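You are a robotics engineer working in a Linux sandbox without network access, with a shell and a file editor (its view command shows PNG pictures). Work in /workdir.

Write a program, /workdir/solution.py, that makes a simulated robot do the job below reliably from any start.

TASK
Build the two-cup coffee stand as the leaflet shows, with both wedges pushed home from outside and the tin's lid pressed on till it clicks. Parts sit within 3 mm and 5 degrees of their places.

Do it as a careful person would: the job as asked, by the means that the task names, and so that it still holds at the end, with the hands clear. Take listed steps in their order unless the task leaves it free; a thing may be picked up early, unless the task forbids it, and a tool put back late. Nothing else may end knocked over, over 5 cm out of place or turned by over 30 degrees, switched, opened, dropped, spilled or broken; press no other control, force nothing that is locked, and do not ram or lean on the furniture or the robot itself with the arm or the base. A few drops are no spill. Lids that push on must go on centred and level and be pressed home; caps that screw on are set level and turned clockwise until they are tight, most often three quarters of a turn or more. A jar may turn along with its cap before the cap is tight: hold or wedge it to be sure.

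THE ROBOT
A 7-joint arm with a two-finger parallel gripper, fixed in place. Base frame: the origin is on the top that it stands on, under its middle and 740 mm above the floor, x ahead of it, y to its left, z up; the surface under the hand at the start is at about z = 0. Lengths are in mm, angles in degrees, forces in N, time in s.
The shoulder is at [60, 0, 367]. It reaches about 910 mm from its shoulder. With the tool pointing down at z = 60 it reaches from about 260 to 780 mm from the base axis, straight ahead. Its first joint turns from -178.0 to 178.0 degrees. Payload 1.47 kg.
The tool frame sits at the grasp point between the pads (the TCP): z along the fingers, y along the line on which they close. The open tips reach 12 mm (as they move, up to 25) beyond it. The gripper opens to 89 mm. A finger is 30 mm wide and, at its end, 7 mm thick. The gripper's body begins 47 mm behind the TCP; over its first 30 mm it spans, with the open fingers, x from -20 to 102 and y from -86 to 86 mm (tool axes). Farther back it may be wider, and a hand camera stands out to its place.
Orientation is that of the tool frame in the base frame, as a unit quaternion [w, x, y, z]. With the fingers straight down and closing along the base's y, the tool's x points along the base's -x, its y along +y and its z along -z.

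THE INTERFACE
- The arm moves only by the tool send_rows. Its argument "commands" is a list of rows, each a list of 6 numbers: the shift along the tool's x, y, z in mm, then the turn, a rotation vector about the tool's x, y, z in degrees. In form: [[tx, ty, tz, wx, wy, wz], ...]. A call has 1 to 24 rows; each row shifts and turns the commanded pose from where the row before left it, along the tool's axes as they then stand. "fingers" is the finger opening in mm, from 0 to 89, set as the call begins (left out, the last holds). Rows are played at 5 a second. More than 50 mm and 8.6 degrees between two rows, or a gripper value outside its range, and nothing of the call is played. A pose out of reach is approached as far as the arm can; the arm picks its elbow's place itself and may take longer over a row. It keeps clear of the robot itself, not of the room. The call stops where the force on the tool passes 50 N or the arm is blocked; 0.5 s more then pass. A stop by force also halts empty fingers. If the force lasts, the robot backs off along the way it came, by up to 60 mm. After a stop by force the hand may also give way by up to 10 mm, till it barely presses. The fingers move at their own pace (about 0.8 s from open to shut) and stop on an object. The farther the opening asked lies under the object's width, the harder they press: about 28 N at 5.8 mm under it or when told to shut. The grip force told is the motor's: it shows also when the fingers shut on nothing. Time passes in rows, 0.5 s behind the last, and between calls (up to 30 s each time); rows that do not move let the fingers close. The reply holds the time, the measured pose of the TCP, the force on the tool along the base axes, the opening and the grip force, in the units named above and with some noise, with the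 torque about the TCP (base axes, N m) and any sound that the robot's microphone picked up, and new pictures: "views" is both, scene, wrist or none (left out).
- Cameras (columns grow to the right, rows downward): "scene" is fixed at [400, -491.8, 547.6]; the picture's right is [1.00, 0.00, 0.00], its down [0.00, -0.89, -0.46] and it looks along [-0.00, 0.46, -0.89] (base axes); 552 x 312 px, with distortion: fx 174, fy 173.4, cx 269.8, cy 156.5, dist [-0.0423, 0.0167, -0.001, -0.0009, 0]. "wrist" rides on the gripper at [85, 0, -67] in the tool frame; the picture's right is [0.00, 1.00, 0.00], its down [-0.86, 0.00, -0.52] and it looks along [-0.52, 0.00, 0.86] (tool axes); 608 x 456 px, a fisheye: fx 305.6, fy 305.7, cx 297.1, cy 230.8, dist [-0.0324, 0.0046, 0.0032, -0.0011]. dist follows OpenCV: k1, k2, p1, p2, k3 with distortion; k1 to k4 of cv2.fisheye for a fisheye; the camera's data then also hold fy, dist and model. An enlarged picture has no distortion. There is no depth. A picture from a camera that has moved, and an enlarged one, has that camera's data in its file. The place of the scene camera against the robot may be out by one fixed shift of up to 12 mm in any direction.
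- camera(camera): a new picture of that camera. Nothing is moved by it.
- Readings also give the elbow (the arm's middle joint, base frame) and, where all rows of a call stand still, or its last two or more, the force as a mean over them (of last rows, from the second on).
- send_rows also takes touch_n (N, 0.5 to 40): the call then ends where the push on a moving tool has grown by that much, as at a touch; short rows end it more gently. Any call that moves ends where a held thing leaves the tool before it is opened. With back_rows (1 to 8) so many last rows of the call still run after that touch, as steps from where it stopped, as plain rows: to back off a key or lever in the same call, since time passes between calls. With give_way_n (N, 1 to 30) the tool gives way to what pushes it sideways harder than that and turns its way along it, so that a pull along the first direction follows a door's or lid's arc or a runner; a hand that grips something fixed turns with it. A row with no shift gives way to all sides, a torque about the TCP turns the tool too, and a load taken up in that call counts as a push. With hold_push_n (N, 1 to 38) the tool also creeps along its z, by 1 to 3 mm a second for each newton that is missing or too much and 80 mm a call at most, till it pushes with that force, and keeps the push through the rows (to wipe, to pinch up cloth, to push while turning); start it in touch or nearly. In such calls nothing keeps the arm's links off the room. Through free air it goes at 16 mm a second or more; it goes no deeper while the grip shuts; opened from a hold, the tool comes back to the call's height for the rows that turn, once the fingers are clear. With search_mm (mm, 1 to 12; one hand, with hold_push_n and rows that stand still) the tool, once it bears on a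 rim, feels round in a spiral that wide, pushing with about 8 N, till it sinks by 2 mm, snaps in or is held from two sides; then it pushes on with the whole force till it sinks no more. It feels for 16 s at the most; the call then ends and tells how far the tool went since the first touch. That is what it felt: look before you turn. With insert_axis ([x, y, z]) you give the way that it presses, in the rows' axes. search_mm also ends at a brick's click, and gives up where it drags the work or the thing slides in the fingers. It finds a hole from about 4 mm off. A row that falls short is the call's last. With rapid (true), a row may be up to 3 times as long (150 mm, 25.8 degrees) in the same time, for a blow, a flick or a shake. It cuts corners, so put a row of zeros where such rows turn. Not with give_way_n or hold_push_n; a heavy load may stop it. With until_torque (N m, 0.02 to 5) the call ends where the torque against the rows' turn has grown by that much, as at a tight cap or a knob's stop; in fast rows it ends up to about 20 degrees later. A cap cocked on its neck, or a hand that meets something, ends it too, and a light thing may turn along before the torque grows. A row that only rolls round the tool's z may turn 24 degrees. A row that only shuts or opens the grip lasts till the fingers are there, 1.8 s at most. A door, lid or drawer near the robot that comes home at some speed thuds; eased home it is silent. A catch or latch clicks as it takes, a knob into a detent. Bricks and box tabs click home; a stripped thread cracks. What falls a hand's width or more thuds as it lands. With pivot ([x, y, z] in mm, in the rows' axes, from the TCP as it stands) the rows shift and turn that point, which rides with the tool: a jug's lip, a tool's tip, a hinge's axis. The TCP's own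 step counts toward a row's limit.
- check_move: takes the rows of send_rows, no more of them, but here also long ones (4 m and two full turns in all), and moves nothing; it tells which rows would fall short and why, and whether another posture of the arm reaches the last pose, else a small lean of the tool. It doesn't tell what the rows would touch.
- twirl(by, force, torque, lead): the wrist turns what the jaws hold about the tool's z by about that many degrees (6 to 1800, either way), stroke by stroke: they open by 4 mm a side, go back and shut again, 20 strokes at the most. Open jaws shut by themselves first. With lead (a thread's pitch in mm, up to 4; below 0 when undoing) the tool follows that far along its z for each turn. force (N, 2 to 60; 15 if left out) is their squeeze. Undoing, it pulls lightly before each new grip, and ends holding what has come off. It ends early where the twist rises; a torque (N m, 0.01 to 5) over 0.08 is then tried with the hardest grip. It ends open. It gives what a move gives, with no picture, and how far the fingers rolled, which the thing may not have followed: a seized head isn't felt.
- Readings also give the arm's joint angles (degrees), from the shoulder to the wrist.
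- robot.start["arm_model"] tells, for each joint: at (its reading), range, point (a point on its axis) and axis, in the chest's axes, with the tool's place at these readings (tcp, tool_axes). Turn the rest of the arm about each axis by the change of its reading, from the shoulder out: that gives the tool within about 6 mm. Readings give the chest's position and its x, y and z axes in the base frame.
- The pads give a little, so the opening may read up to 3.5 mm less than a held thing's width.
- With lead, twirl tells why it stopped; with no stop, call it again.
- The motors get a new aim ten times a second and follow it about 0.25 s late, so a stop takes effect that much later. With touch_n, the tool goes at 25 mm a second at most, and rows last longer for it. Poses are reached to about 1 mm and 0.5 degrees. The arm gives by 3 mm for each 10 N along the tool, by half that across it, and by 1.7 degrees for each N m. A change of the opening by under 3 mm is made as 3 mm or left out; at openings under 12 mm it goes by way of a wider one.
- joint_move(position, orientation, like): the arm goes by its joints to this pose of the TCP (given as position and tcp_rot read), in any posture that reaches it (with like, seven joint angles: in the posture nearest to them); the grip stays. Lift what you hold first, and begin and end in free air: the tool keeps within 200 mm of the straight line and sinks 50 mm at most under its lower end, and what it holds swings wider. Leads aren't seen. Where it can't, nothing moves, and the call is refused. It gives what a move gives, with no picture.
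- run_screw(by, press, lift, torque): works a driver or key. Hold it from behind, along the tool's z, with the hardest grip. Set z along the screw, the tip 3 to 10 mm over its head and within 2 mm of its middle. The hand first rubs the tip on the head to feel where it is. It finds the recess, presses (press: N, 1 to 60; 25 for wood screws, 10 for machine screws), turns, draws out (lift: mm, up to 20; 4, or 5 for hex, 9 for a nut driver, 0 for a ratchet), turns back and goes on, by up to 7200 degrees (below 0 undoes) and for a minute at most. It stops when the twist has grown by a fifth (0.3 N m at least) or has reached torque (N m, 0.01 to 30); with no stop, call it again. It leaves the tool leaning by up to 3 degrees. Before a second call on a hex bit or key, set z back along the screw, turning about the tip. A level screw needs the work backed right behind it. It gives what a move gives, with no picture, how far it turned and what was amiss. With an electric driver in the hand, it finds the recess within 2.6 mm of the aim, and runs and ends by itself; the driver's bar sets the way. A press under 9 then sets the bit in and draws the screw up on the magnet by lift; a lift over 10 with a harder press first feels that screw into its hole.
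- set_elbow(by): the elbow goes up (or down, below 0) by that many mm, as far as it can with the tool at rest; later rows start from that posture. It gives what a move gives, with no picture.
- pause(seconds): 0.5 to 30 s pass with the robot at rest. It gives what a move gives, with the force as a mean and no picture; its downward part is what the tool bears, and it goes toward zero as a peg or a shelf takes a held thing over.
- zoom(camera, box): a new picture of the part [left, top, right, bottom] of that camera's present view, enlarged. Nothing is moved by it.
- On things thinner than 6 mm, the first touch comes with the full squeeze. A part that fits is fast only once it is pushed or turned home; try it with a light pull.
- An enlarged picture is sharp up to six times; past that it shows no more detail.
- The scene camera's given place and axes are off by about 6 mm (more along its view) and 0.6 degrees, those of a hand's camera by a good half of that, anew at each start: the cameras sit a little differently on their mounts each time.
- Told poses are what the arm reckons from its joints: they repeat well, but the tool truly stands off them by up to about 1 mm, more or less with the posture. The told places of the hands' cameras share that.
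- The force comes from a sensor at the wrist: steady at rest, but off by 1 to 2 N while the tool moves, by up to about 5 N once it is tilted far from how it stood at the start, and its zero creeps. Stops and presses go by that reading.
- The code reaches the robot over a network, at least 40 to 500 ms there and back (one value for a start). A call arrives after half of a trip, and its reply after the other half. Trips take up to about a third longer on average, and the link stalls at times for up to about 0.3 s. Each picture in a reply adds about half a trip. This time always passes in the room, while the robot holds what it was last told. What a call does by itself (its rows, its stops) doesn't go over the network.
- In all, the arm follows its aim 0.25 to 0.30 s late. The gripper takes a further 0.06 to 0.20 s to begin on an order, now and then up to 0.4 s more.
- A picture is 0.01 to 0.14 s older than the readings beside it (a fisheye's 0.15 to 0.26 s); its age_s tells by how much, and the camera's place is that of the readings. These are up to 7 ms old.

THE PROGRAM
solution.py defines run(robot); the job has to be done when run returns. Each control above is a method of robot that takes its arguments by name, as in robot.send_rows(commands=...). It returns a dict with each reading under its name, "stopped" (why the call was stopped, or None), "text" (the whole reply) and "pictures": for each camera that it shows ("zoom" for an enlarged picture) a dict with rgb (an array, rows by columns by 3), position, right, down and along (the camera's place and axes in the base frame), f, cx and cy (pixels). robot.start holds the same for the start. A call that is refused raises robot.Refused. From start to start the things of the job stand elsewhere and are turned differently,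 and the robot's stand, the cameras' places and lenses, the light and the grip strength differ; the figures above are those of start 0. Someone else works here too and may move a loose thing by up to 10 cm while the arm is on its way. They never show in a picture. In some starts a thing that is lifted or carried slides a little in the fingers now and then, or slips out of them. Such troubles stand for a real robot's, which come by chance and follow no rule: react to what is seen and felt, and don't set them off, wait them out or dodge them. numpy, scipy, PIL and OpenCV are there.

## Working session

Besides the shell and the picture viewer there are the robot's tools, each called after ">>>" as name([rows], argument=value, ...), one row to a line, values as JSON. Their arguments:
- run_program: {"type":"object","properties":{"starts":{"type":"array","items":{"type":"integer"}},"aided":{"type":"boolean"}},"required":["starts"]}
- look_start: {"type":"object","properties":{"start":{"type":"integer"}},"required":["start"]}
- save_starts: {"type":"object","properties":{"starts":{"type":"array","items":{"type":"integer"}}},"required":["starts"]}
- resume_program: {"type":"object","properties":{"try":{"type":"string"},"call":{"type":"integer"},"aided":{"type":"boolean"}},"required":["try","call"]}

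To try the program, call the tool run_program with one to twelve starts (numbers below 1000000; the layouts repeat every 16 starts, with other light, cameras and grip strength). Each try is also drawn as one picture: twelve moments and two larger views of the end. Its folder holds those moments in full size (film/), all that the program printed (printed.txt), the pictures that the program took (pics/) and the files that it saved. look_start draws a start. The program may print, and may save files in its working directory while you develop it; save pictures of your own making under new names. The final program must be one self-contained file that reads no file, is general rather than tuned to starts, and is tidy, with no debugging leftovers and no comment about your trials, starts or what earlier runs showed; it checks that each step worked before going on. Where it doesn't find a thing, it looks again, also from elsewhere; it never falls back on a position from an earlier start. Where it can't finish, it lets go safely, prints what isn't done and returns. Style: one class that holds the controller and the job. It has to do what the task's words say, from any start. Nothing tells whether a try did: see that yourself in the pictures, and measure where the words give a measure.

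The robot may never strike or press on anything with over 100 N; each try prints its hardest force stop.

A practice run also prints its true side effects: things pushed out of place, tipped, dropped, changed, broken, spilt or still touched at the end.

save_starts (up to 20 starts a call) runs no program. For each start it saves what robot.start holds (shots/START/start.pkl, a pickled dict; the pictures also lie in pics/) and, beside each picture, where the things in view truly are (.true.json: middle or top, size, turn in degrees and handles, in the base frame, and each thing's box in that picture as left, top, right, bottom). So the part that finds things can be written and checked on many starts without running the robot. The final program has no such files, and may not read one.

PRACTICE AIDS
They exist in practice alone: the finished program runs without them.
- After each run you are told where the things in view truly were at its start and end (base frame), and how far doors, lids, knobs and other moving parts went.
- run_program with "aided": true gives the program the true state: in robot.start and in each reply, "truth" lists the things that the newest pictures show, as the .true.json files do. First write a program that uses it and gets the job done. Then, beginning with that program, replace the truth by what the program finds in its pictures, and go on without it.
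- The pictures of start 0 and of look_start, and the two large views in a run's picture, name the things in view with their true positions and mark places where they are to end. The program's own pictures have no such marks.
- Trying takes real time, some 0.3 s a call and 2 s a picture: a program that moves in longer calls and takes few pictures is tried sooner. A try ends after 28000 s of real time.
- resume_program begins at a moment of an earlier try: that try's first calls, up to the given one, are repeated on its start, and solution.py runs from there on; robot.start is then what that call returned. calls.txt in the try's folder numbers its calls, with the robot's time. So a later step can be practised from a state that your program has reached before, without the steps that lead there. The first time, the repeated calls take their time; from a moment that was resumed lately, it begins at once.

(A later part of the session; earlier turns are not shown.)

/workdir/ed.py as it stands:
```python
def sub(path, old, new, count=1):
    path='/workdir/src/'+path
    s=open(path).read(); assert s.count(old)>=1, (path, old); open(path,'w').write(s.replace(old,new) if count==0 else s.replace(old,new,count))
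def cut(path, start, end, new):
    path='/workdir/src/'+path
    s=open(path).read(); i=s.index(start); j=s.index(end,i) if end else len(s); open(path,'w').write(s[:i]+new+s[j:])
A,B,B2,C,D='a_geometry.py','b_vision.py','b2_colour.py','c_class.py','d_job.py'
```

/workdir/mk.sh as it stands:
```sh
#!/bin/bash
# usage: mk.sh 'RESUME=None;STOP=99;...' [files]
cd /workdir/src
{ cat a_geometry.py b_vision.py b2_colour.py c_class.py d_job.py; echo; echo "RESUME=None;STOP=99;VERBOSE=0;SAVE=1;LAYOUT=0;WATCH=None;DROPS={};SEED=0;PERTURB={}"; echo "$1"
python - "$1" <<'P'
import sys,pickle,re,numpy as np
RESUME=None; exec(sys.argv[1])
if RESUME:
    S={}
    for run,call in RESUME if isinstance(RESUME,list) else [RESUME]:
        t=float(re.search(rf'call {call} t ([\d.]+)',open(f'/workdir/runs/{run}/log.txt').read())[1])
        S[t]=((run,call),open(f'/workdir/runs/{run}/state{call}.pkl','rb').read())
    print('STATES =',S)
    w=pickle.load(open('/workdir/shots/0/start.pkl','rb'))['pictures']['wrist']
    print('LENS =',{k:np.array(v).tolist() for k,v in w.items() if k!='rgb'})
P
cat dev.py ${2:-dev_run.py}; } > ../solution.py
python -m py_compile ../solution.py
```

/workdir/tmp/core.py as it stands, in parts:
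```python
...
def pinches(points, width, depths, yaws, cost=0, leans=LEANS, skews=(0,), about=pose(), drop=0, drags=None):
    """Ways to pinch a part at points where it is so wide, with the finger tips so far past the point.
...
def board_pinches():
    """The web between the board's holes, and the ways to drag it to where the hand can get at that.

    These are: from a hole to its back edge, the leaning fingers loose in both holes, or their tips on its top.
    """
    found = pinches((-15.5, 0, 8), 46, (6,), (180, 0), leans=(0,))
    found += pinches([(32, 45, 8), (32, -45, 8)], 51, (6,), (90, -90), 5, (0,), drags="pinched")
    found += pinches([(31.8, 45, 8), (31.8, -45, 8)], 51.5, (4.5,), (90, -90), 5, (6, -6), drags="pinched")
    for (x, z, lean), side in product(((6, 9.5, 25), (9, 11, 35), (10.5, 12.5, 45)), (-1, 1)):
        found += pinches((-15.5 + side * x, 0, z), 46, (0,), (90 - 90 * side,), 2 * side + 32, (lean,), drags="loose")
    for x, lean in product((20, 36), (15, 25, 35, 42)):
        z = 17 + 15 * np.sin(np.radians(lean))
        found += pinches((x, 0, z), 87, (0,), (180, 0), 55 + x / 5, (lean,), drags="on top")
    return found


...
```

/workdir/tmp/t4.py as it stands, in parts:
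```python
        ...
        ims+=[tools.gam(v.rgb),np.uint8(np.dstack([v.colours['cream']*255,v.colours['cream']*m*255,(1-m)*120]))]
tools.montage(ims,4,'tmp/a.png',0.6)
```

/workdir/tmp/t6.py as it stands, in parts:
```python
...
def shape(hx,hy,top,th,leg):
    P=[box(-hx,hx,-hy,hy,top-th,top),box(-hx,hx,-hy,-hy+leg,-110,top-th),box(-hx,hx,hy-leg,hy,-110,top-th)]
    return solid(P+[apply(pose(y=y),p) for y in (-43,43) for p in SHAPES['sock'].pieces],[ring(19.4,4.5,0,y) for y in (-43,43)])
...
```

```bash
cd /workdir && for d in runs/*/; do if [ -f $d/log.txt ] && grep -q "== 19 review" $d/log.txt; then echo -n "$d "; sed -n '/== 17 sock/,$p' $d/log.txt | grep -E "SEATED sock" | tr -s ' ' | cut -c1-60 | tr '\n' ' ';  sed -n '/== 19 review/,$p' $d/log.txt | grep -E "sock ok" | tr -s ' ' | sed 's/ d \[.*//' | tr '\n' ' '; echo; fi; done; ls runs/054_start54/pics | tail -15; sed -n 1,60p src/c_class.py
```

```text
runs/035_start16/  SEATED sock [ 0.4 -0.1 -0. 0.1 -0. -0.4] nominal [ 0.15 -0.  SEATED sock [ 0.6 0.1 -0.6 0.1 0.2 -0.1] nominal [ 0.59 -0.  v143 sock ok 0.97 at [ 297.6 -261.2 211.6 -0.2 0.2 0.1]  v144 sock ok 0.98 at [ 297.4 -171.2 212. -0.5 -0. 0.1] 
runs/035_start20/  SEATED sock [-0.2 -0.8 -0.5 -0.1 0.1 0.1] nominal [ 0.66 -1  SEATED sock [-0.5 0.1 -0.1 -0.1 0. 0. ] nominal [-0.59 -0.3  v168 sock ok 0.98 at [ 296.7 -261. 211.2 0. 0. -0.1]  v169 sock ok 0.97 at [ 297.4 -171.9 211.1 0.1 0.1 -0.1] 
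runs/035_start28/  SEATED sock [ 0.4 0.2 -0.1 0. 0.1 -0. ] nominal [ 0.92 -0.1  SEATED sock [-0.6 0.2 -0.4 0.1 0.1 -0.1] nominal [ 0.09 -0.  v138 sock ok 0.97 at [ 295. -259.7 210.9 -0.4 0.1 0.1]  v139 sock ok 0.98 at [ 296.6 -168.8 211.3 -0.2 0.1 0. ] 
runs/039_start34/  SEATED sock [ 0.2 -1. -0.6 0.3 0.1 -0.4] nominal [ 0.7 -1.3  SEATED sock [ 0.7 0.2 -0.6 -0.2 0.4 0.1] nominal [ 0.15 -0.  v208 sock ok 0.89 at [ 297.3 -260.2 211.3 0.2 0.4 -0.2]  v209 sock ok 0.79 at [ 297.2 -171.7 211. -0.5 0.1 0.3] 
runs/039_start35/  SEATED sock [-1.1 0.9 0.1 -0.6 -0.4 5.7] nominal [-0.19 0.9  SEATED sock [ 0.7 0.1 -0.8 -0.2 0.3 -0.3] nominal [ 1.36 0.  SEATED sock [-0.2 -0.2 -0.2 0. 0.1 -0. ] nominal [ 0.02 -0.  v376 sock ok 0.96 at [ 296.4 -260.9 211.3 -0. 0.1 0. ]  v377 sock ok 0.80 at [ 297.3 -169.6 211.2 -0.3 0.3 -0.2] 
runs/039_start36/  SEATED sock [-1.4 2. 0. -0.3 -0.8 3.2] nominal [-0.84 2.83   SEATED sock [-0. 0.2 -0.5 0. 0.3 0.3] nominal [-0.28 -0.28   v192 sock ok 0.93 at [ 296.4 -260. 211.1 0.3 0.3 0. ]  v193 sock ok 0.87 at [ 296.3 -167. 211.8 2.3 -0.8 -0.4] 
runs/050_start27/  SEATED sock [ 0. 0.2 -0.7 0.1 -0. 1. ] nominal [ 0.54 -0.43  SEATED sock [ 0. -0. -0.4 0. 0.1 -0. ] nominal [ 0.41 -0.16  SEATED sock [-0.9 -1.2 -0.6 0.6 -0. -0. ] nominal [-1.25 -1  v406 sock ok 0.90 at [ 296.6 -261.6 211.2 0.4 -0. 0.6]  v407 sock ok 0.80 at [ 296.5 -170.1 211.4 0.6 0.1 0. ] 
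runs/050_start29/  SEATED sock [-0.1 -0.7 -0.7 0.5 0.4 0.1] nominal [ 0.35 -0.  v308 sock ok 0.98 at [ 296.7 -260.7 211.1 0. 0.4 0.5] 
runs/050_start30/  SEATED sock [ 1.2 -0.1 -0.6 0. 0.5 -0.2] nominal [ 1.23 -0.  v259 sock ok 0.97 at [ 298.2 -260.3 210.8 -0.2 0.5 0. ] 
runs/051_start49/  SEATED sock [-1.2 -2.5 -0.3 0.6 -0.7 5.2] nominal [-0.86 -3  SEATED sock [-0.1 0.1 -0.3 -0.1 0. -0.1] nominal [ 0.9 0.22  SEATED sock [-0.2 0.5 -0.6 -0.2 0.3 -0.2] nominal [ 0.93 0.  v264 sock ok 0.98 at [ 296.3 -261. 211. -0.2 0.3 -0.2]  v265 sock ok 0.83 at [ 297.6 -168.7 211.3 5. 0. -0.1] 
runs/051_start50/  SEATED sock [ 0.6 0.8 -1. -0.1 -0. 0.1] nominal [ 1.13 1.24  SEATED sock [ 0.3 0. -0.5 0. 0.2 -0.1] nominal [ 0.07 -0.33  v412 sock ok 0.94 at [ 297.9 -260.1 211.7 -0.2 0.2 0. ]  v413 sock ok 0.80 at [ 298.9 -169.1 211.3 0.2 -0. -0.1] 
runs/051_start51/  SEATED sock [-0.5 1.7 -0.4 0. -1. -4.1] nominal [ 0.17 2.81  SEATED sock [ 0.5 -0.5 -0.5 0.3 0.2 0.3] nominal [ 0.89 -0.  SEATED sock [ 0.1 -0.3 -0.5 0.3 0.3 0.1] nominal [ 0.83 -0.  v241 sock ok 0.96 at [ 297.8 -261.4 211.4 -0.1 0.3 0.3]  v242 sock ok 0.80 at [ 297.9 -171.4 211.6 0.2 0.2 0.3] 
runs/051_start53/  SEATED sock [-0.1 0.7 -0.1 0.1 -0.3 0.8] nominal [ 0.14 -0.  SEATED sock [-0.4 1.3 -0.1 -0.5 -0.3 0.6] nominal [-0.65 0.  v297 sock ok 0.79 at [ 295.5 -156.1 211.5 0.3 -0.3 -0.5]  v298 sock ok 0.85 at [296.1 -64. 212.6 1.1 -0.3 0.1] 
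runs/054_start54/  SEATED sock [ 0.2 -0.7 -0.3 0.3 0.2 -0.3] nominal [ 0.38 -0  SEATED sock [ 0.1 -0.1 -0.6 0.1 0.4 -0.1] nominal [-0.08 -0  v148 sock ok 0.97 at [ 296.8 -261.5 211.6 -0.1 0.4 0.1]  v149 sock ok 0.91 at [ 296. -170.6 211.9 4.1 0.2 0.3] 
877_zoom.png
879_zoom.json
879_zoom.png
893_zoom.json
893_zoom.png
898_zoom.json
898_zoom.png
901_zoom.json
901_zoom.png
903_zoom.json
903_zoom.png
905_zoom.json
905_zoom.png
907_zoom.json
907_zoom.png


class CoffeeStand:
    """The controller and the job."""

    def __init__(self, robot):
        self.robot = robot
        model = robot.start["arm_model"]
        chest = np.array(robot.start["chest position"], float)
        self.arm = Record(axes=unit(np.array(model["axis"], float)), points=np.array(model["point"]) + chest,
                          at=np.array(model["at"]), limits=np.array(model["range"]),
                          tool=rotated(Rotation.from_matrix(np.array(model["tool_axes"]).T), model["tcp"] + chest))
        self.sounds = []
        self.note(robot.start)
        self.aim = self.tool
        self.fisheye = robot.start["pictures"]["wrist"]
        self.mount = inv(self.tool) @ camera_pose(self.fisheye)
        self.calibrated = False
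        self.camera_error = np.zeros(6)
        self.surroundings = [self.thing("robot", pose())]
        self.things = []
        self.base = None
        self.clutter = 260
        self.held = None

    @staticmethod
    def thing(kind, T):
        """A thing at the pose T. Its place is told from the base; its seat is where it was put in, so many times."""
        return Record(kind=kind, shape=SHAPES[kind], T=T, place=None, seat=None, tries=0)

    # ------------------------------------------------------------ the arm's reach

    def forward(self, joints):
        """The tool's pose at these joint angles, and a point on each joint's axis and its direction."""
        T, points, axes = np.eye(4), [], []
        turns = Rotation.from_rotvec(self.arm.axes * (joints - self.arm.at)[:, None], degrees=True).as_matrix()
        for axis, point, turn in zip(self.arm.axes, self.arm.points, turns):
            points.append(apply(T, point))
            axes.append(T[:3, :3] @ axis)
            link = np.eye(4)
            link[:3, :3], link[:3, 3] = turn, point - turn @ point
            T = T @ link
        return T @ self.arm.tool, np.array(points), np.array(axes)

    def posture(self, T):
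        """Joint angles for a pose, with the elbow up and room left at every joint; None where there are none."""
        low, high = self.arm.limits.T
        wrist = apply(T, [0, 0, -247]) - SHOULDER
        bearing = np.degrees(np.arctan2(wrist[1], wrist[0]))
        joints = np.array([bearing, 0, 0, 125, 0, 45, wrap(bearing + 90 - yaw_of(T @ pose(yaw=90)) + 180)])
        joints = np.clip(joints, low + 10, high - 10)
        for _ in range(40):
            tool, points, axes = self.forward(joints)
            error = np.r_[T[:3, 3] - tool[:3, 3], 3.5 * untwist(T @ inv(tool))[3:]]
            jacobian = np.radians(np.vstack([np.cross(axes, tool[:3, 3] - points).T, 200 * axes.T]))
            wish = np.array([*joints[:2], 0, *joints[3:6], np.clip(joints[6], low[6] + 25, high[6] - 25)])
            weight = np.where(wish != joints, 0.01, 0)
            step = np.linalg.solve(jacobian.T @ jacobian + np.diag(weight + 0.004),
                                   jacobian.T @ error + weight * (wish - joints))
            joints = np.clip(joints + step * min(1, 20 / np.abs(step).max()), low, high)
```

```bash
cd /workdir && cat src/dev.py src/dev_run.py; source tmp/sec.sh; sec 51 49 17 200 170 | grep -v REFUSED | tail -75
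```

```text
import pickle, os, time, traceback, builtins
LOG = open("log.txt", "w", buffering=1)
def print(*a, **k): builtins.print(*a, file=LOG)
np.set_printoptions(precision=2, suppress=True, linewidth=220)
NAMES = {"dish": "drip dish", "cup": "enamel cup", "upright": "stand upright", "wedge": "locking wedge", "collar": "brass collar",
         "sock": "flannel coffee sock", "rail": "name rail", "board": "stand top board", "crest": "painted crest", "scoop": "wooden coffee scoop"}


def six(T):
    return np.r_[T[:3, 3], Rotation.from_matrix(T[:3, :3]).as_euler("ZYX", degrees=True)]


class Spy:
    def __init__(s, robot):
        s.r = robot; s.start = robot.start; s.Refused = robot.Refused; s.n = RESUME[1] if RESUME else 0; s.truth = None

    def __getattr__(s, name):
        def call(**k):
            if WATCH and name == "send_rows": k["views"] = "scene"
            try: rep = getattr(s.r, name)(**k)
            except s.Refused as e:
                print("   REFUSED", name, str(e)[:150], np.round(k.get("position", 0)), np.round(k.get("like", 0))); raise
            finally: s.n += 1
            if rep.get("truth") and rep.get("pictures"): s.truth = rep["truth"]
            extra = {a: b for a, b in rep.items() if a not in ("stopped", "text", "t", "position", "tcp_rot", "force", "moment", "gripper_width", "finger_force", "joint angles", "elbow", "chest position", "chest axes", "pictures", "truth", "mean force", "joints allow a turn about the tool's z of")}
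            if name == "check_move":
                if "short" in rep["text"]: print("   check:", rep["text"][:250], list(rep))
            elif "position" in rep and (VERBOSE or rep["stopped"] or extra or "hold_push_n" in k):
                opts = {a: b for a, b in k.items() if a in ("touch_n", "hold_push_n", "search_mm", "fingers")}
                print(f"   #{s.n} t{rep['t']} {name[:5]} {opts} p{rep['position']} F{rep['force']} w{rep['gripper_width']}/{rep['finger_force']} q{np.round(rep['joint angles']).astype(int).tolist()}", (rep["stopped"] or "")[:75], {a: b for a, b in extra.items() if not a.startswith("stopped")} or "")
            if WATCH and name == "send_rows": print("      watch", rep["t"], rep["position"], [(t["centre"], t["tilt"]) for t in rep["truth"] if WATCH in t["name"]])
            return rep
        return call


class Dev(CoffeeStand):
    count = 0

    def snap(self, *a, **k):
        v = super().snap(*a, **k)
        self.count += 1; v.number = self.count
        if SAVE:
            d = dict(vars(v)); d.pop("log"); d.pop("colours", 0); d["lens"] = {a: b for a, b in v.lens.items() if a != "rgb"}
            d["rgb"] = cv2.imencode(".jpg", v.rgb[..., ::-1], [cv2.IMWRITE_JPEG_QUALITY, 97, cv2.IMWRITE_JPEG_SAMPLING_FACTOR, cv2.IMWRITE_JPEG_SAMPLING_FACTOR_444])[1]
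            d["things"] = [(t.kind, t.T, t.place) for t in self.things]; d["held"] = bool(self.held); d["truth"] = self.robot.truth
            pickle.dump(d, open(f"v{self.count:03d}.pkl", "wb"))
        return v

    def true(self, part, T):
        """error of the bbox centre against the nearest true thing of that kind"""
        name = NAMES.get(part.kind, part.kind)
        L = [t for t in self.robot.truth or [] if t["name"].endswith(name) or t["name"].split()[-1] == part.kind]
        if not L: return ""
        c = apply(T, part.shape.middle); t = min(L, key=lambda t: norm(t["centre"] - c))
        return f" TRUE{(t['centre'] - c).round(1)} y{'' if part.kind in ROUND else round(wrap(t['yaw'] + (0 if part.kind == 'wedge' else 90) - yaw_of(T)))} t{t['tilt']}/{tilt_of(T):.0f}"

    def draw(self, part, view, was, T, ok, share, **extra):
        if SAVE:
            im = np.ascontiguousarray((255 * (view.rgb / 255.) ** 0.7).astype(np.uint8)[..., ::-1])
            P = outline(part.shape, T, view, self.blockers(part, view))[0]
            for uv in project(view.lens, view.camera, apply(T, P)):
                cv2.circle(im, tuple(int(x * 16) for x in uv), 14, (0, 255, 0) if ok else (255, 0, 255), -1, cv2.LINE_AA, 4)
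            cv2.putText(im, f"v{view.number} {part.kind} {share:.2f}", (5, 22), 0, 0.7, (0, 255, 255), 2)
            cv2.imwrite(f"f{view.number:03d}{part.kind}.jpg", im)
            pickle.dump(dict(kind=part.kind, was=was, T=T, index=([t is part for t in self.things]+[True]).index(True), **extra), open(f"f{view.number:03d}{part.kind}.pkl", "wb"))

    def measure(self, part, view, *a, **k):
        was = part.T
        ok = super().measure(part, view, *a, **k)
        T = self.last_fit.T
        print(f" v{view.number} {part.kind} {'ok' if ok else 'MISS'} {self.last_fit.share:.2f} at {six(T).round(1)} d {untwist(inv(was) @ T).round(1)}{self.true(part, T)}")
        self.draw(part, view, was, T, ok, self.last_fit.share, a=a, k=k)
        return ok

    def measure_held(self):
        r = super().measure_held(); L, part = self.last_fit, self.held.part
        print(f" v{L.view.number} held {part.kind} {L.first:.2f} {r:.2f} at {six(L.T).round(1)} d {untwist(inv(L.pads) @ L.T @ inv(L.expected) @ L.pads).round(1)}{self.true(part, L.T)}")
        self.draw(part, L.view, L.expected, L.T, True, r, grip=self.held.grip)
        return r

    def choose_grip(self, part, *a, **k):
        g = super().choose_grip(part, *a, **k)
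        if g is None: print(" NO GRIP", part.kind, six(part.T)); return g
        print(f" grip {part.kind} #{g.number} lean {g.lean} yaw {wrap(yaw_of(part.T @ g.T) + 180):.0f} spin {g.spin} room {self.grip_room(g, part.T @ g.T, self.others(part)):.1f}")
        return g

    def free_spot(self, part, *a):
        t = time.process_time(); T = super().free_spot(part, *a); print(" spot", six(T), round(time.process_time() - t, 1)); return T

    def calibrate(self):
        was = six(self.base.T); ok = super().calibrate(); print(" cal", self.camera_error, six(self.base.T), round(self.last_fit.share, 2), "from", was); return ok

    def press(self, *a, **k):
        if self.held: print("  before press", six(inv(a[1]) @ self.held.part.T))
        r = super().press(*a, **k)
        
        if self.held: print("  after press", six(inv(a[1]) @ self.held.part.T))
        return r

    def checkpoint(self, name):
        state = {a: b for a, b in vars(self).items() if a not in ("robot", "reply", "fisheye", "last_fit")}
        every = self.things + self.surroundings
        for t in every: t.shape = None
        pickle.dump(state, open(f"state{self.robot.n}.pkl", "wb"))
        for t in every: t.shape = SHAPES[t.kind]
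        print(f"== {name}: call {self.robot.n} t {self.reply['t']} cpu {time.process_time():.0f}")

    def find_again(self, part, near, stood=True):
        print("FIND AGAIN", part.kind, six(part.T), "near", near); super().find_again(part, near, stood); print("FOUND", six(part.T))

    def make_out(self, part, point, ways, reach, anyhow=False):
        was, t = part.T, time.process_time()
        score, T = r = super().make_out(part, point, ways, reach, anyhow); L = self.last_fit
        T = was if T is None else T
        print(f" make_out v{[v.number for v in L.views]} {part.kind} at {point.round()} {len(ways)} -> {score:.2f} {six(T).round(1)} {self.true(part, T)} cpu {time.process_time() - t:.0f}")
        for v in L.views: self.draw(part, v, was, T, score > 0.5, score, point=point)
        return r

    def drag_spot(self, part, *a):
        t = time.process_time(); T = super().drag_spot(part, *a); print(" drag spot", six(T), round(time.process_time() - t, 1)); return T

    def report(self, part):
        print("  SEATED", part.kind, untwist(inv(part.seat) @ part.T).round(1), "nominal", untwist(inv(self.base.T @ part.place) @ part.T)[:3], [x for x in self.sounds if x])

    def squeeze_home(self, *a):
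        global VERBOSE
        was, VERBOSE = VERBOSE, 1
        try: super().squeeze_home(*a)
        finally: VERBOSE = was

    def recover(self, part, trouble):
        print("TROUBLE", self.robot.n, self.reply["t"], trouble, "|", self.reply["text"][:300].replace("\n", " "))
        builtins.print("trouble", self.robot.n, str(trouble)[:70])
        super().recover(part, trouble)

    def lift(self, part):
        super().lift(part)
        if part.kind in PERTURB: self.held.T = self.held.T @ pose(*PERTURB.pop(part.kind))
        if part.kind in DROPS and (self.held.grip.spin is not None):
            share, height = DROPS.pop(part.kind)
            seat = self.base.T @ part.place
            if share:
                goal = self.aim.copy(); goal[:2, 3] += share * (seat - part.T)[:2, 3]
                top = max([120] + [highest(t.shape, t.T) for t in self.others(part) if norm(apply(t.T, t.shape.middle)[:2] - goal[:2, 3]) < t.shape.radius + 110])
                goal[2, 3] = top + height + self.hang(goal)
                self.travel(self.within_reach(goal))
            else:
                self.go(raised(self.aim, height - 30))
            print("TEST DROP", part.kind, round(share, 2), six(part.T))
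            self.note(self.robot.send_rows(commands=[[0.0] * 6] * 2, fingers=float(min(89, self.width + 12))))
            self.note(self.robot.send_rows(commands=[[0.0] * 6] * 6))
            self.fingers(0)

    def build(self):
        global DROPS
        if RESUME:
            vars(self).update(pickle.loads(STATE))
            for t in self.things + self.surroundings: t.shape = SHAPES[t.kind]
        else:
            self.survey(); self.next = 0
            for t in self.things[1:]: print("  thing", t.kind, np.r_[apply(t.T, t.shape.middle), yaw_of(t.T)].round(1))
        if isinstance(DROPS, list):
            rng = np.random.default_rng(int(abs(self.camera_error[0]) * 1e5) + SEED)
            DROPS = {str(rng.choice(k.split("|"))): (rng.uniform(0.1, 0.6) * (rng.random() < 0.6), rng.uniform(5, 40)) for k in DROPS}; print("DROPS", DROPS)
        todo = [(k, p) for k, p in STEPS[:2]] + [("clear", None)] + STEPS[2:] + [("review", None)]
        while self.next < min(len(todo), STOP):
            kind, place = todo[self.next]
            self.fingers(self.width)
            self.checkpoint(f"{self.next} {kind}")
            if kind == "clear": self.clear_wedges()
            elif kind == "review": self.review("scoop", "lid", "crest", "sock")
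            else:
                if kind == "board": self.review("cup")
                try: self.install(kind, place)
                except RuntimeError as e:
                    print("GAVE UP", kind, e); builtins.print("gave up", kind, str(e)[:60])
                    if kind not in ("scoop", "crest", "sock", "lid", "rail", "cup", "wedge", "collar"): self.withdraw(); raise
                    self.withdraw()
                    for t in self.things:
                        if t.place is place: t.kind_failed = True
            self.next += 1
        self.withdraw()
        self.checkpoint("end")


def run(robot):
    global RESUME, STATE
    if RESUME:
        RESUME, STATE = STATES[min(STATES, key=lambda t: abs(t - robot.start["t"]))]
    spy = Spy(robot)
    if RESUME:
        spy.start = dict(robot.start, pictures={"wrist": dict(LENS, rgb=np.zeros((456, 608, 3), np.uint8))})
    d = Dev(spy)
    try: d.build()
    except Exception as e:
        print(traceback.format_exc()); builtins.print("FAILED at", getattr(d, "next", None), spy.n, repr(e)[:150])
 v227 sock ok 0.71 at [ 322. -525.9 24.7 -145. -16.4 78.8] d [ 0. -0.1 0.3 0. 0. 0. ] TRUE[-0.4 -0.9 0.8] y56 t80/79
 #1213 t2135.4 {'fingers': 0.0} p[320.2, -521.7, 44.0] F[-0.7, -1.0, 2.4] w51.1/27.5 {'hardest press of base, trunk or arm so far': '43 N', 'stops so far': 1}
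 #1214 t2137.3 {'touch_n': 20} p[317.5, -516.0, 66.0] F[-1.6, -0.7, -1.5] w51.1/27.4 {'hardest press of base, trunk or arm so far': '43 N', 'stops so far': 1}
 #1215 t2138.7 {} p[311.9, -504.4, 124.7] F[-1.7, -0.8, -1.1] w51.1/27.3 {'hardest press of base, trunk or arm so far': '43 N', 'stops so far': 1}
 #1216 t2141.0 {} p[312.8, -505.0, 383.8] F[-1.3, -0.9, -1.3] w51.1/27.8 {'hardest press of base, trunk or arm so far': '43 N', 'stops so far': 1}
 #1217 t2143.3 joint {} p[301.0, -152.8, 384.1] F[-1.5, -0.4, -1.4] w51.1/27.8 {'hardest press of base, trunk or arm so far': '43 N', 'stops so far': 1}
 #1218 t2144.4 {} p[300.3, -153.1, 357.0] F[-1.4, -0.6, -1.4] w51.1/28.3 {'hardest press of base, trunk or arm so far': '43 N', 'stops so far': 1}
 v228 held sock 0.66 0.66 at [ 295.6 -170.7 348.9 -0.1 -0.2 -0.1] d [ 0.1 0.2 -0.1 -0.1 0.2 -0. ] TRUE[ 0.7 0.8 -0.8] y0 t1/0
 #1220 t2148.2 {'touch_n': 4} p[300.9, -152.6, 326.6] F[-1.2, -1.0, -1.3] w51.1/28.4 {'hardest press of base, trunk or arm so far': '43 N', 'stops so far': 1}
 v229 collar MISS 0.15 at [ 296.4 -171.2 190.6 60.1 -0.2 0.2] d [-0. 0.7 -0. -0. -0. -0. ] TRUE[-6.5 1.3 10.9] y t62/0
 v229 collar MISS 0.16 at [ 296.3 -171.3 190.6 60.1 -0.2 0.2] d [-0.1 0.8 -0. -0. -0. -0. ] TRUE[-6.4 1.3 10.9] y t62/0
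 #1222 t2149.9 {'touch_n': 6} p[301.2, -153.6, 320.3] F[-1.6, -0.4, -1.1] w51.1/27.2 {'hardest press of base, trunk or arm so far': '43 N', 'stops so far': 1}
 #1223 t2150.9 {'touch_n': 6} p[301.4, -153.6, 317.4] F[-1.4, -0.8, -1.1] w51.1/27.7 {'hardest press of base, trunk or arm so far': '43 N', 'stops so far': 1}
 #1224 t2152.1 {'touch_n': 6} p[301.4, -153.5, 316.4] F[-1.2, -0.7, -1.2] w51.1/27.9 {'hardest press of base, trunk or arm so far': '43 N', 'stops so far': 1}
 #1225 t2153.1 {'touch_n': 6} p[301.6, -153.6, 313.6] F[-1.4, -0.7, -1.2] w51.1/27.9 {'hardest press of base, trunk or arm so far': '43 N', 'stops so far': 1}
 #1226 t2156.6 {'touch_n': 4} p[301.7, -153.1, 271.9] F[-1.4, -0.8, -1.1] w51.1/28.0 TOUCH14 {'hardest press of base, trunk or arm so far': '43 N', 'stops so far': 1}
 #1227 t2157.6 {'touch_n': 6} p[301.7, -153.3, 273.9] F[-1.8, -1.1, -1.2] w51.1/27.8 {'hardest press of base, trunk or arm so far': '43 N', 'stops so far': 1}
 #1228 t2158.7 {'touch_n': 6} p[301.5, -153.2, 272.6] F[-1.6, -0.6, -1.2] w51.1/27.7 {'hardest press of base, trunk or arm so far': '43 N', 'stops so far': 1}
 #1229 t2160.6 {'touch_n': 4} p[300.8, -153.3, 257.2] F[-1.7, -0.7, -1.6] w51.1/27.6 TOUCH7 {'hardest press of base, trunk or arm so far': '43 N', 'stops so far': 1}
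 #1230 t2161.6 {'touch_n': 6} p[301.4, -153.3, 260.2] F[-1.5, -0.7, -1.7] w51.1/27.6 {'hardest press of base, trunk or arm so far': '43 N', 'stops so far': 1}
 #1231 t2162.7 {'touch_n': 6} p[301.4, -153.3, 259.1] F[-1.5, -1.0, -1.6] w51.1/27.4 {'hardest press of base, trunk or arm so far': '43 N', 'stops so far': 1}
 #1232 t2163.9 {'touch_n': 4} p[301.3, -153.5, 255.5] F[-1.8, -0.6, -1.3] w51.1/27.3 TOUCH3 {'hardest press of base, trunk or arm so far': '43 N', 'stops so far': 1}
 #1233 t2164.9 {'touch_n': 6} p[302.5, -153.3, 257.6] F[-1.8, -1.0, -1.3] w51.1/27.5 {'hardest press of base, trunk or arm so far': '43 N', 'stops so far': 1}
 #1234 t2165.9 {'touch_n': 6} p[302.4, -153.3, 257.6] F[-1.7, -0.9, -1.1] w51.1/27.8 {'hardest press of base, trunk or arm so far': '43 N', 'stops so far': 1}
 #1235 t2167.5 {'touch_n': 4} p[301.6, -153.2, 248.3] F[-1.6, -0.7, -1.2] w50.4/26.1 TOUCH5 {'hardest press of base, trunk or arm so far': '43 N', 'stops so far': 1}
 #1236 t2168.5 {'touch_n': 6} p[301.5, -153.2, 251.6] F[-1.6, -0.8, -1.2] w50.4/25.6 {'hardest press of base, trunk or arm so far': '43 N', 'stops so far': 1}
 #1237 t2169.6 {'touch_n': 6} p[301.7, -152.2, 250.4] F[-1.6, -0.9, -1.1] w50.4/25.2 {'hardest press of base, trunk or arm so far': '43 N', 'stops so far': 1}
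 #1238 t2171.4 {'touch_n': 4} p[301.0, -152.9, 236.2] F[-1.8, -0.3, -0.1] w50.4/25.3 TOUCH6 {'hardest press of base, trunk or arm so far': '43 N', 'stops so far': 1}
 #1239 t2172.4 {} p[301.7, -153.3, 237.5] F[-1.8, -1.1, -1.0] w50.4/25.6 {'hardest press of base, trunk or arm so far': '43 N', 'stops so far': 1}
 before press [ 0.23 0.17 17.75 -0.1 0.08 -0.24]
 #1240 t2173.8 {'touch_n': 4} p[301.6, -152.8, 236.3] F[-1.8, -1.0, -1.3] w50.4/25.3 TOUCH4 {'hardest press of base, trunk or arm so far': '43 N', 'stops so far': 1}
 after press [ 0.08 0.69 16.53 -0.28 0.05 -0.18]
 #1241 t2175.9 {'fingers': 53.5} p[301.8, -153.7, 236.4] F[-1.5, -0.5, -0.9] w52.8/0.0 {'hardest press of base, trunk or arm so far': '43 N', 'stops so far': 1}
 #1242 t2177.3 {'fingers': 61.0} p[301.9, -153.6, 236.4] F[-1.6, -0.5, -1.0] w60.8/0.1 {'hardest press of base, trunk or arm so far': '43 N', 'stops so far': 1}
 #1243 t2178.7 {} p[308.1, -131.0, 244.9] F[-1.5, -1.1, -0.9] w60.8/0.0 {'hardest press of base, trunk or arm so far': '43 N', 'stops so far': 1}
 #1244 t2180.2 {'fingers': 70.0} p[308.0, -131.1, 244.9] F[-1.5, -0.9, -1.0] w70.0/0.0 {'hardest press of base, trunk or arm so far': '43 N', 'stops so far': 1}
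 #1245 t2181.4 {} p[321.4, -82.1, 266.7] F[-1.6, -0.8, -0.9] w70.0/0.1 {'hardest press of base, trunk or arm so far': '43 N', 'stops so far': 1}
 v230 sock ok 0.69 at [ 295.6 -173.7 211.3 5.2 -0.7 0.6] d [-1.2 -2.5 -0.3 0.6 -0.7 5.2] TRUE[0.4 1.7 0. ] y1 t0/1
 SEATED sock [-1.2 -2.5 -0.3 0.6 -0.7 5.2] nominal [-0.86 -3.1 -1. ] []
 grip sock #2 lean 12 yaw -175 spin 0 room 5.7
 #1247 t2184.4 {'fingers': 28.0} p[321.3, -82.3, 266.6] F[-1.7, -0.9, -0.9] w28.1/0.1 {'hardest press of base, trunk or arm so far': '43 N', 'stops so far': 1}
 #1248 t2185.9 {} p[320.7, -82.4, 352.7] F[-1.4, -1.0, -1.2] w28.1/0.0 {'hardest press of base, trunk or arm so far': '43 N', 'stops so far': 1}
 #1249 t2187.7 joint {} p[254.6, -178.6, 353.0] F[-1.4, -0.6, -0.8] w28.1/0.1 {'hardest press of base, trunk or arm so far': '43 N', 'stops so far': 1}
 #1250 t2189.0 {} p[254.3, -177.8, 308.8] F[-1.6, -0.7, -0.8] w28.1/0.0 {'hardest press of base, trunk or arm so far': '43 N', 'stops so far': 1}
 v231 sock ok 0.91 at [ 297. -171.4 211.3 6.3 -0.7 0.6] d [ 1.6 2.1 -0. 0. 0. 1. ] TRUE[-1.1 -0.1 0. ] y0 t0/1
 #1253 t2193.2 {'touch_n': 4} p[244.0, -177.3, 250.4] F[-1.5, -0.9, -0.6] w28.1/0.1 {'hardest press of base, trunk or arm so far': '43 N', 'stops so far': 1}
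 #1254 t2195.0 {'touch_n': 4} p[238.2, -177.5, 225.9] F[-1.4, -0.8, -0.7] w28.1/0.1 {'hardest press of base, trunk or arm so far': '43 N', 'stops so far': 1}
 v232 sock ok 0.88 at [ 297.2 -171.3 211.3 6.5 -0.7 0.6] d [ 0.2 0.1 -0. 0. 0. 0.2] TRUE[-1.2 -0.1 0. ] y0 t0/1
 #1256 t2196.7 {'fingers': 0.0} p[238.3, -177.5, 226.0] F[-1.5, -0.7, -0.7] w11.2/28.4 {'hardest press of base, trunk or arm so far': '43 N', 'stops so far': 1}
 #1257 t2201.6 {'touch_n': 20} p[238.8, -177.4, 328.4] F[-1.5, -0.7, -1.0] w11.2/27.3 {'hardest press of base, trunk or arm so far': '43 N', 'stops so far': 1}
 #1258 t2203.0 {} p[252.2, -176.8, 387.1] F[-1.4, -0.5, -0.9] w11.2/28.0 {'hardest press of base, trunk or arm so far': '43 N', 'stops so far': 1}
 #1259 t2204.1 {} p[251.6, -176.6, 391.8] F[-1.5, -0.8, -1.0] w11.2/28.0 {'hardest press of base, trunk or arm so far': '43 N', 'stops so far': 1}
 #1260 t2205.0 joint {} p[237.8, -170.2, 391.2] F[-1.5, -1.2, -1.2] w11.2/27.9 {'hardest press of base, trunk or arm so far': '43 N', 'stops so far': 1}
 #1261 t2206.0 {} p[237.5, -170.5, 364.6] F[-1.2, -1.0, -0.7] w11.2/28.7 {'hardest press of base, trunk or arm so far': '43 N', 'stops so far': 1}
 v233 held sock 0.75 0.79 at [ 296.6 -170.4 349. -0.1 1.1 -0. ] d [-0.1 -1. -0.1 0. 0.1 1.1] TRUE[-1.4 -0.6 -0.5] y0 t1/1
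 #1263 t2209.8 {'touch_n': 4} p[237.0, -170.6, 332.6] F[-1.3, -1.1, -0.7] w11.2/27.9 {'hardest press of base, trunk or arm so far': '43 N', 'stops so far': 1}
 v234 collar ok 1.00 at [ 298.3 -170.3 190.6 60.1 -0.2 0.2] d [ 1.7 -0.4 -0. 0. 0. 0. ] TRUE[-1.3 0.3 -0.1] y t0/0
 #1265 t2211.1 {'touch_n': 6} p[238.1, -170.9, 327.2] F[-1.4, -0.8, -0.8] w11.2/27.3 {'hardest press of base, trunk or arm so far': '43 N', 'stops so far': 1}
 #1266 t2212.1 {'touch_n': 6} p[238.3, -169.7, 324.6] F[-1.4, -0.8, -0.8] w11.2/27.8 {'hardest press of base, trunk or arm so far': '43 N', 'stops so far': 1}
 #1267 t2213.1 {'touch_n': 6} p[237.2, -170.4, 322.3] F[-1.0, -1.0, -0.8] w11.2/27.8 {'hardest press of base, trunk or arm so far': '43 N', 'stops so far': 1}
 #1268 t2214.2 {'touch_n': 6} p[238.1, -170.3, 320.3] F[-1.4, -0.9, -1.0] w11.2/28.1 {'hardest press of base, trunk or arm so far': '43 N', 'stops so far': 1}
 #1269 t2219.6 {'touch_n': 4} p[238.3, -169.8, 236.4] F[-1.4, -0.7, -0.8] w11.2/27.9 {'hardest press of base, trunk or arm so far': '43 N', 'stops so far': 1}
 #1270 t2221.2 {'touch_n': 4} p[238.7, -170.1, 225.8] F[-1.4, -0.9, -0.9] w11.2/27.8 TOUCH5 {'hardest press of base, trunk or arm so far': '43 N', 'stops so far': 1}
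 #1271 t2222.2 {} p[237.4, -169.9, 226.6] F[-1.3, -1.1, -1.2] w11.2/27.7 {'hardest press of base, trunk or arm so far': '43 N', 'stops so far': 1}
 before press [-0.64 0.37 0.25 -0.1 0.22 -0.01]
 #1272 t2223.7 {'touch_n': 4} p[237.8, -170.1, 225.4] F[-1.7, -0.7, 0.0] w11.2/27.3 TOUCH5 {'hardest press of base, trunk or arm so far': '43 N', 'stops so far': 1}
 after press [-0.21 0.17 -0.83 -0.1 0.11 -0.01]
 #1273 t2225.8 {'fingers': 14.299999999999999} p[237.9, -170.2, 225.4] F[-1.1, -0.8, -0.9] w14.0/0.1 {'hardest press of base, trunk or arm so far': '43 N', 'stops so far'
 #1274 t2227.0 {'fingers': 19.0} p[237.9, -170.2, 225.4] F[-1.2, -0.9, -0.8] w19.2/0.1 {'hardest press of base, trunk or arm so far': '43 N', 'stops so far': 1}
 #1275 t2228.4 {} p[243.4, -169.9, 250.1] F[-1.5, -1.3, -0.6] w19.2/0.0 {'hardest press of base, trunk or arm so far': '43 N', 'stops so far': 1}
 #1276 t2229.7 {'fingers': 28.0} p[242.6, -169.9, 250.3] F[-1.6, -1.1, -0.8] w28.1/0.1 {'hardest press of base, trunk or arm so far': '43 N', 'stops so far': 1}
 #1277 t2230.9 {} p[253.7, -170.2, 304.2] F[-1.4, -0.9, -0.8] w28.1/0.0 {'hardest press of base, trunk or arm so far': '43 N', 'stops so far': 1}
 v235 sock ok 0.93 at [ 297.3 -170.3 211.3 -0.1 0. -0.1] d [-0.1 0.1 -0.3 -0.1 0. -0.1] TRUE[-0.8 0.4 -0.3] y0 t0/0
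 SEATED sock [-0.1 0.1 -0.3 -0.1 0. -0.1] nominal [ 0.9 0.22 -0.96] []
 #1279 t2232.7 {'fingers': 28.1} p[253.6, -170.3, 303.9] F[-1.4, -0.8, -0.6] w28.1/0.1 {'hardest press of base, trunk or arm so far': '43 N', 'stops so far': 1}
```

```bash
cd /workdir && sed -i 's/\[(t\["centre"\], t\["tilt"\]) for t in rep/[(t["centre"], t["tilt"], t["yaw"]) for t in rep/' src/dev.py && python - <<'E'
from ed import *
sub(A,'''    found += pinches([(31.8, 45, 8), (31.8, -45, 8)], 51.5, (4.5,), (90, -90), 5, (6, -6), drags="pinched")
''','''    found += pinches([(31.8, 45, 8), (31.8, -45, 8)], 51.5, (4.5,), (90, -90), 5, (6, -6), drags="pinched")
''')
E
./mk.sh 'RESUME=("054_start54",801);VERBOSE=1;SAVE=0;WATCH="sock"'
```

```text
(no output)
```

>>> resume_program(try="054_start54", call=800, aided=true)

```text
start 54: the program ran to its end; ended at 1385 s after 16 calls; force stops 0; side effects: none; picture: runs/062_start54/film.png
truly, at the start (base frame, mm): drip dish middle [288.0, -476.0, 8.0], turned -95.0 degrees; enamel cup middle [179.0, -472.0, 29.0], turned -117.0 degrees; stand upright middle [440.0, 195.0, 116.0], turned -90.0 degrees; locking wedge middle [212.0, -118.0, 12.0], turned -92.0 degrees; brass collar middle [221.0, -719.0, 11.0], turned -117.0 degrees; flannel coffee sock middle [433.0, -542.0, 72.0], turned -90.0 degrees; drip dish middle [266.0, -607.0, 8.0], turned -76.0 degrees; enamel cup middle [163.0, -602.0, 29.0], turned -73.0 degrees; stand upright middle [440.0, 130.0, 116.0], turned -90.0 degrees; locking wedge middle [136.0, -248.0, 12.0], turned 98.0 degrees; brass collar middle [311.0, -712.0, 11.0], turned -81.0 degrees; flannel coffee sock middle [433.0, -628.0, 72.0], turned -90.0 degrees; name rail middle [375.0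, 95.0, 36.0], turned -90.0 degrees; stand top board middle [217.0, 67.0, 7.0], turned -84.0 degrees; painted crest middle [445.0, 55.0, 42.0], turned -90.0 degrees; wooden coffee scoop middle [448.0, -17.0, 62.0], turned -90.0 degrees
truly, at the end (base frame, mm): drip dish middle [297.0, -171.0, 32.0], turned -96.0 degrees; enamel cup middle [285.0, -171.0, 57.0], turned -89.0 degrees; stand upright middle [337.0, -115.0, 120.0], turned -90.0 degrees; locking wedge middle [328.0, -314.0, 215.0], turned 90.0 degrees; brass collar middle [214.0, -605.0, 11.0], turned -117.0 degrees; flannel coffee sock middle [270.0, -170.0, 173.0], turned -90.0 degrees; stand upright middle [337.0, -315.0, 120.0], turned -90.0 degrees; locking wedge middle [328.0, -115.0, 215.0], turned -90.0 degrees; brass collar middle [298.0, -170.0, 201.0], turned 33.0 degrees; flannel coffee sock middle [433.0, -628.0, 72.0], turned -90.0 degrees; stand top board middle [313.0, -215.0, 195.0], turned -90.0 degrees; painted crest middle [351.0, -215.0, 220.0], turned -90.0 degrees; wooden coffee scoop middle [358.0, -376.0, 66.0], turned -90.0 degrees; small coffee tin middle [290.0, -377.0, 51.0], turned -57.0 degrees; coffee tin lid middle [290.0, -377.0, 90.0], turned -86.0 degrees; coffee stand base middle [315.0, -250.0, 14.0], turned -90.0 degrees
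gave up sock a move ended early: out of reach
```

```bash
cd /workdir && cut -c1-220 runs/062_start54/log.txt | head -60; cat runs/054_start54/printed.txt; grep -n "FIND\|FOUND\|TROUBLE\|==" runs/054_start54/log.txt | cut -c1-150
```

```text
   #802 t1363.9 send_ {'fingers': 27.9} p[298.8, -264.8, 441.8] F[0.4, 0.3, -0.1] w27.9/0.0 q[-46, -30, -1, 128, -1, 75, 0]  
      watch 1363.9 [298.8, -264.8, 441.8] [([270.0, -170.0, 173.0], 0, -90.0), ([433.0, -628.0, 72.0], 0, -90.0)]
== 18 sock: call 802 t 1363.9 cpu 2
   #803 t1365.3 send_ {} p[298.7, -264.4, 448.1] F[-0.9, 0.0, 0.2] w27.9/0.0 q[-46, -30, -1, 126, -1, 76, 0]  
      watch 1365.3 [298.7, -264.4, 448.1] [([270.0, -170.0, 173.0], 0, -90.0), ([433.0, -628.0, 72.0], 0, -90.0)]
   #804 t1366.6 send_ {} p[293.3, -256.2, 436.2] F[-0.4, 0.0, -0.1] w27.9/0.0 q[-45, -32, -2, 130, -1, 75, -3]  
      watch 1366.6 [293.3, -256.2, 436.2] [([270.0, -170.0, 173.0], 0, -90.0), ([433.0, -628.0, 72.0], 0, -90.0)]
GAVE UP sock a move ended early: out of reach
   #805 t1367.9 send_ {'touch_n': 15} p[293.2, -256.2, 436.2] F[-0.4, 0.0, 0.1] w27.9/0.1 q[-45, -32, -2, 130, -1, 75, -3]  
      watch 1367.9 [293.2, -256.2, 436.2] [([270.0, -170.0, 173.0], 0, -90.0), ([433.0, -628.0, 72.0], 0, -90.0)]
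   #806 t1369.2 send_ {'fingers': 27.9} p[293.2, -256.2, 436.2] F[-0.4, -0.1, -0.4] w27.9/0.1 q[-45, -32, -2, 130, -1, 75, -3]  
      watch 1369.2 [293.2, -256.2, 436.2] [([270.0, -170.0, 173.0], 0, -90.0), ([433.0, -628.0, 72.0], 0, -90.0)]
== 19 review: call 806 t 1369.2 cpu 2
   #807 t1371.0 joint {} p[333.4, -347.5, 313.1] F[-0.5, 0.2, 0.1] w27.9/0.1 q[-50, -15, -2, 141, -1, 37, 0]  
   #808 t1372.1 send_ {} p[333.7, -346.4, 303.9] F[-0.3, 0.2, -0.3] w27.9/0.0 q[-50, -15, -2, 142, -1, 35, 0]  
      watch 1372.1 [333.7, -346.4, 303.9] [([270.0, -170.0, 173.0], 0, -90.0), ([433.0, -628.0, 72.0], 0, -90.0)]
 v140 scoop ok 0.89 at [ 354.8 -377.5    9.7    0.2   -0.5   -0.1] d [-0.6  0.1  0.   0.  -0.   2.6] TRUE[ 0.2  1.3 -1.2] y0 t0/1
   #810 t1374.0 send_ {} p[333.3, -347.1, 313.8] F[-0.7, 0.1, 0.2] w27.9/0.1 q[-50, -16, -2, 141, -1, 37, 0]  
      watch 1374.0 [333.3, -347.1, 313.8] [([270.0, -170.0, 173.0], 0, -90.0), ([433.0, -628.0, 72.0], 0, -90.0)]
   #811 t1375.9 joint {} p[350.5, -216.5, 460.6] F[-0.8, 0.4, -0.3] w27.9/0.2 q[-36, -29, -1, 124, 0, 77, 0]  
 v141 crest ok 0.96 at [ 350.1 -215.5  202.9   -0.     0.2    0.1] d [ 0.3  0.2  0.   0.  -0.  -0. ] TRUE[ 0.8  0.6 -0.5] y0 t0/0
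   #813 t1377.7 joint {} p[294.6, -191.2, 411.5] F[-0.4, 0.2, -0.5] w27.9/0.0 q[-39, -35, 0, 134, 0, 80, 0]  
 v142 sock ok 0.91 at [ 296.3 -170.9  211.9   -0.     0.2    0.3] d [-1.1  0.5 -0.  -0.   0.   0.3] TRUE[ 0.3  0.7 -1. ] y0 t0/0
   #815 t1380.3 joint {} p[276.1, -354.8, 329.4] F[-0.1, 0.1, -0.6] w27.9/0.1 q[-57, -20, -2, 141, 0, 45, 0]  
 v143 lid ok 0.94 at [ 289.9 -377.9   77.    -0.     0.2    0. ] d [-1.1 -0.2 -0.  -0.   0.   0. ] TRUE[ 0.1  0.9 -1. ] y t0/0
   #817 t1384.9 send_ {'touch_n': 15} p[275.7, -353.9, 408.0] F[-0.6, 0.1, -0.4] w27.9/0.0 q[-56, -24, -2, 131, -1, 58, 0]  
      watch 1384.9 [275.7, -353.9, 408.0] [([270.0, -170.0, 173.0], 0, -90.0), ([433.0, -628.0, 72.0], 0, -90.0)]
== end: call 817 t 1384.9 cpu 3
trouble 381 the upright does not go home
82:== 0 dish: call 76 t 159.7 cpu 69
116:== 1 dish: call 106 t 207.8 cpu 74
151:== 2 clear: call 137 t 255.7 cpu 77
178:== 3 cup: call 162 t 299.5 cpu 81
216:== 4 cup: call 196 t 352.6 cpu 85
254:== 5 tin: call 230 t 406.7 cpu 88
289:== 6 scoop: call 261 t 454.0 cpu 89
355:== 7 lid: call 320 t 545.8 cpu 92
391:== 8 upright: call 352 t 592.6 cpu 94
422:TROUBLE 381 640.5 the upright does not go home | t: 640.5 position: [327.7, -316.9, 228.2] tcp_rot: [0.0, 1.0, 0.0, -0.001] force: [-0.3, 0.5, 0.5
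455:== 9 upright: call 409 t 688.6 cpu 99
494:== 10 rail: call 444 t 747.2 cpu 101
527:== 11 board: call 473 t 794.4 cpu 102
585:== 12 wedge: call 526 t 889.0 cpu 113
637:== 13 wedge: call 576 t 973.0 cpu 115
688:== 14 crest: call 624 t 1056.9 cpu 118
722:== 15 collar: call 654 t 1104.2 cpu 119
781:== 16 collar: call 708 t 1197.4 cpu 126
840:== 17 sock: call 762 t 1285.2 cpu 130
883:== 18 sock: call 801 t 1349.1 cpu 133
923:== 19 review: call 836 t 1409.5 cpu 137
938:== end: call 850 t 1430.0 cpu 139
```

```bash
cd /workdir && ls runs/054_start54/pics/*.png | tail -13; python - <<'E'
import glob,cv2,numpy as np
F=sorted(glob.glob('runs/054_start54/pics/*.png'))[-12:]
ims=[]
for f in F:
    im=cv2.imread(f); im=cv2.resize(im,(450,int(450*im.shape[0]/im.shape[1])))
    c=np.zeros((400,450,3),np.uint8); h=min(400,im.shape[0]); c[:h]=im[:h]
    cv2.putText(c,f.split('/')[-1],(5,20),0,0.6,(0,255,255),2); ims.append(c)
cv2.imwrite('tmp/a.png',np.vstack([np.hstack(ims[i:i+4]) for i in range(0,12,4)]))
E
```

```text
runs/054_start54/pics/843_zoom.png
runs/054_start54/pics/857_zoom.png
runs/054_start54/pics/861_zoom.png
runs/054_start54/pics/865_zoom.png
runs/054_start54/pics/869_zoom.png
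runs/054_start54/pics/877_zoom.png
runs/054_start54/pics/879_zoom.png
runs/054_start54/pics/893_zoom.png
runs/054_start54/pics/898_zoom.png
runs/054_start54/pics/901_zoom.png
runs/054_start54/pics/903_zoom.png
runs/054_start54/pics/905_zoom.png
runs/054_start54/pics/907_zoom.png
```

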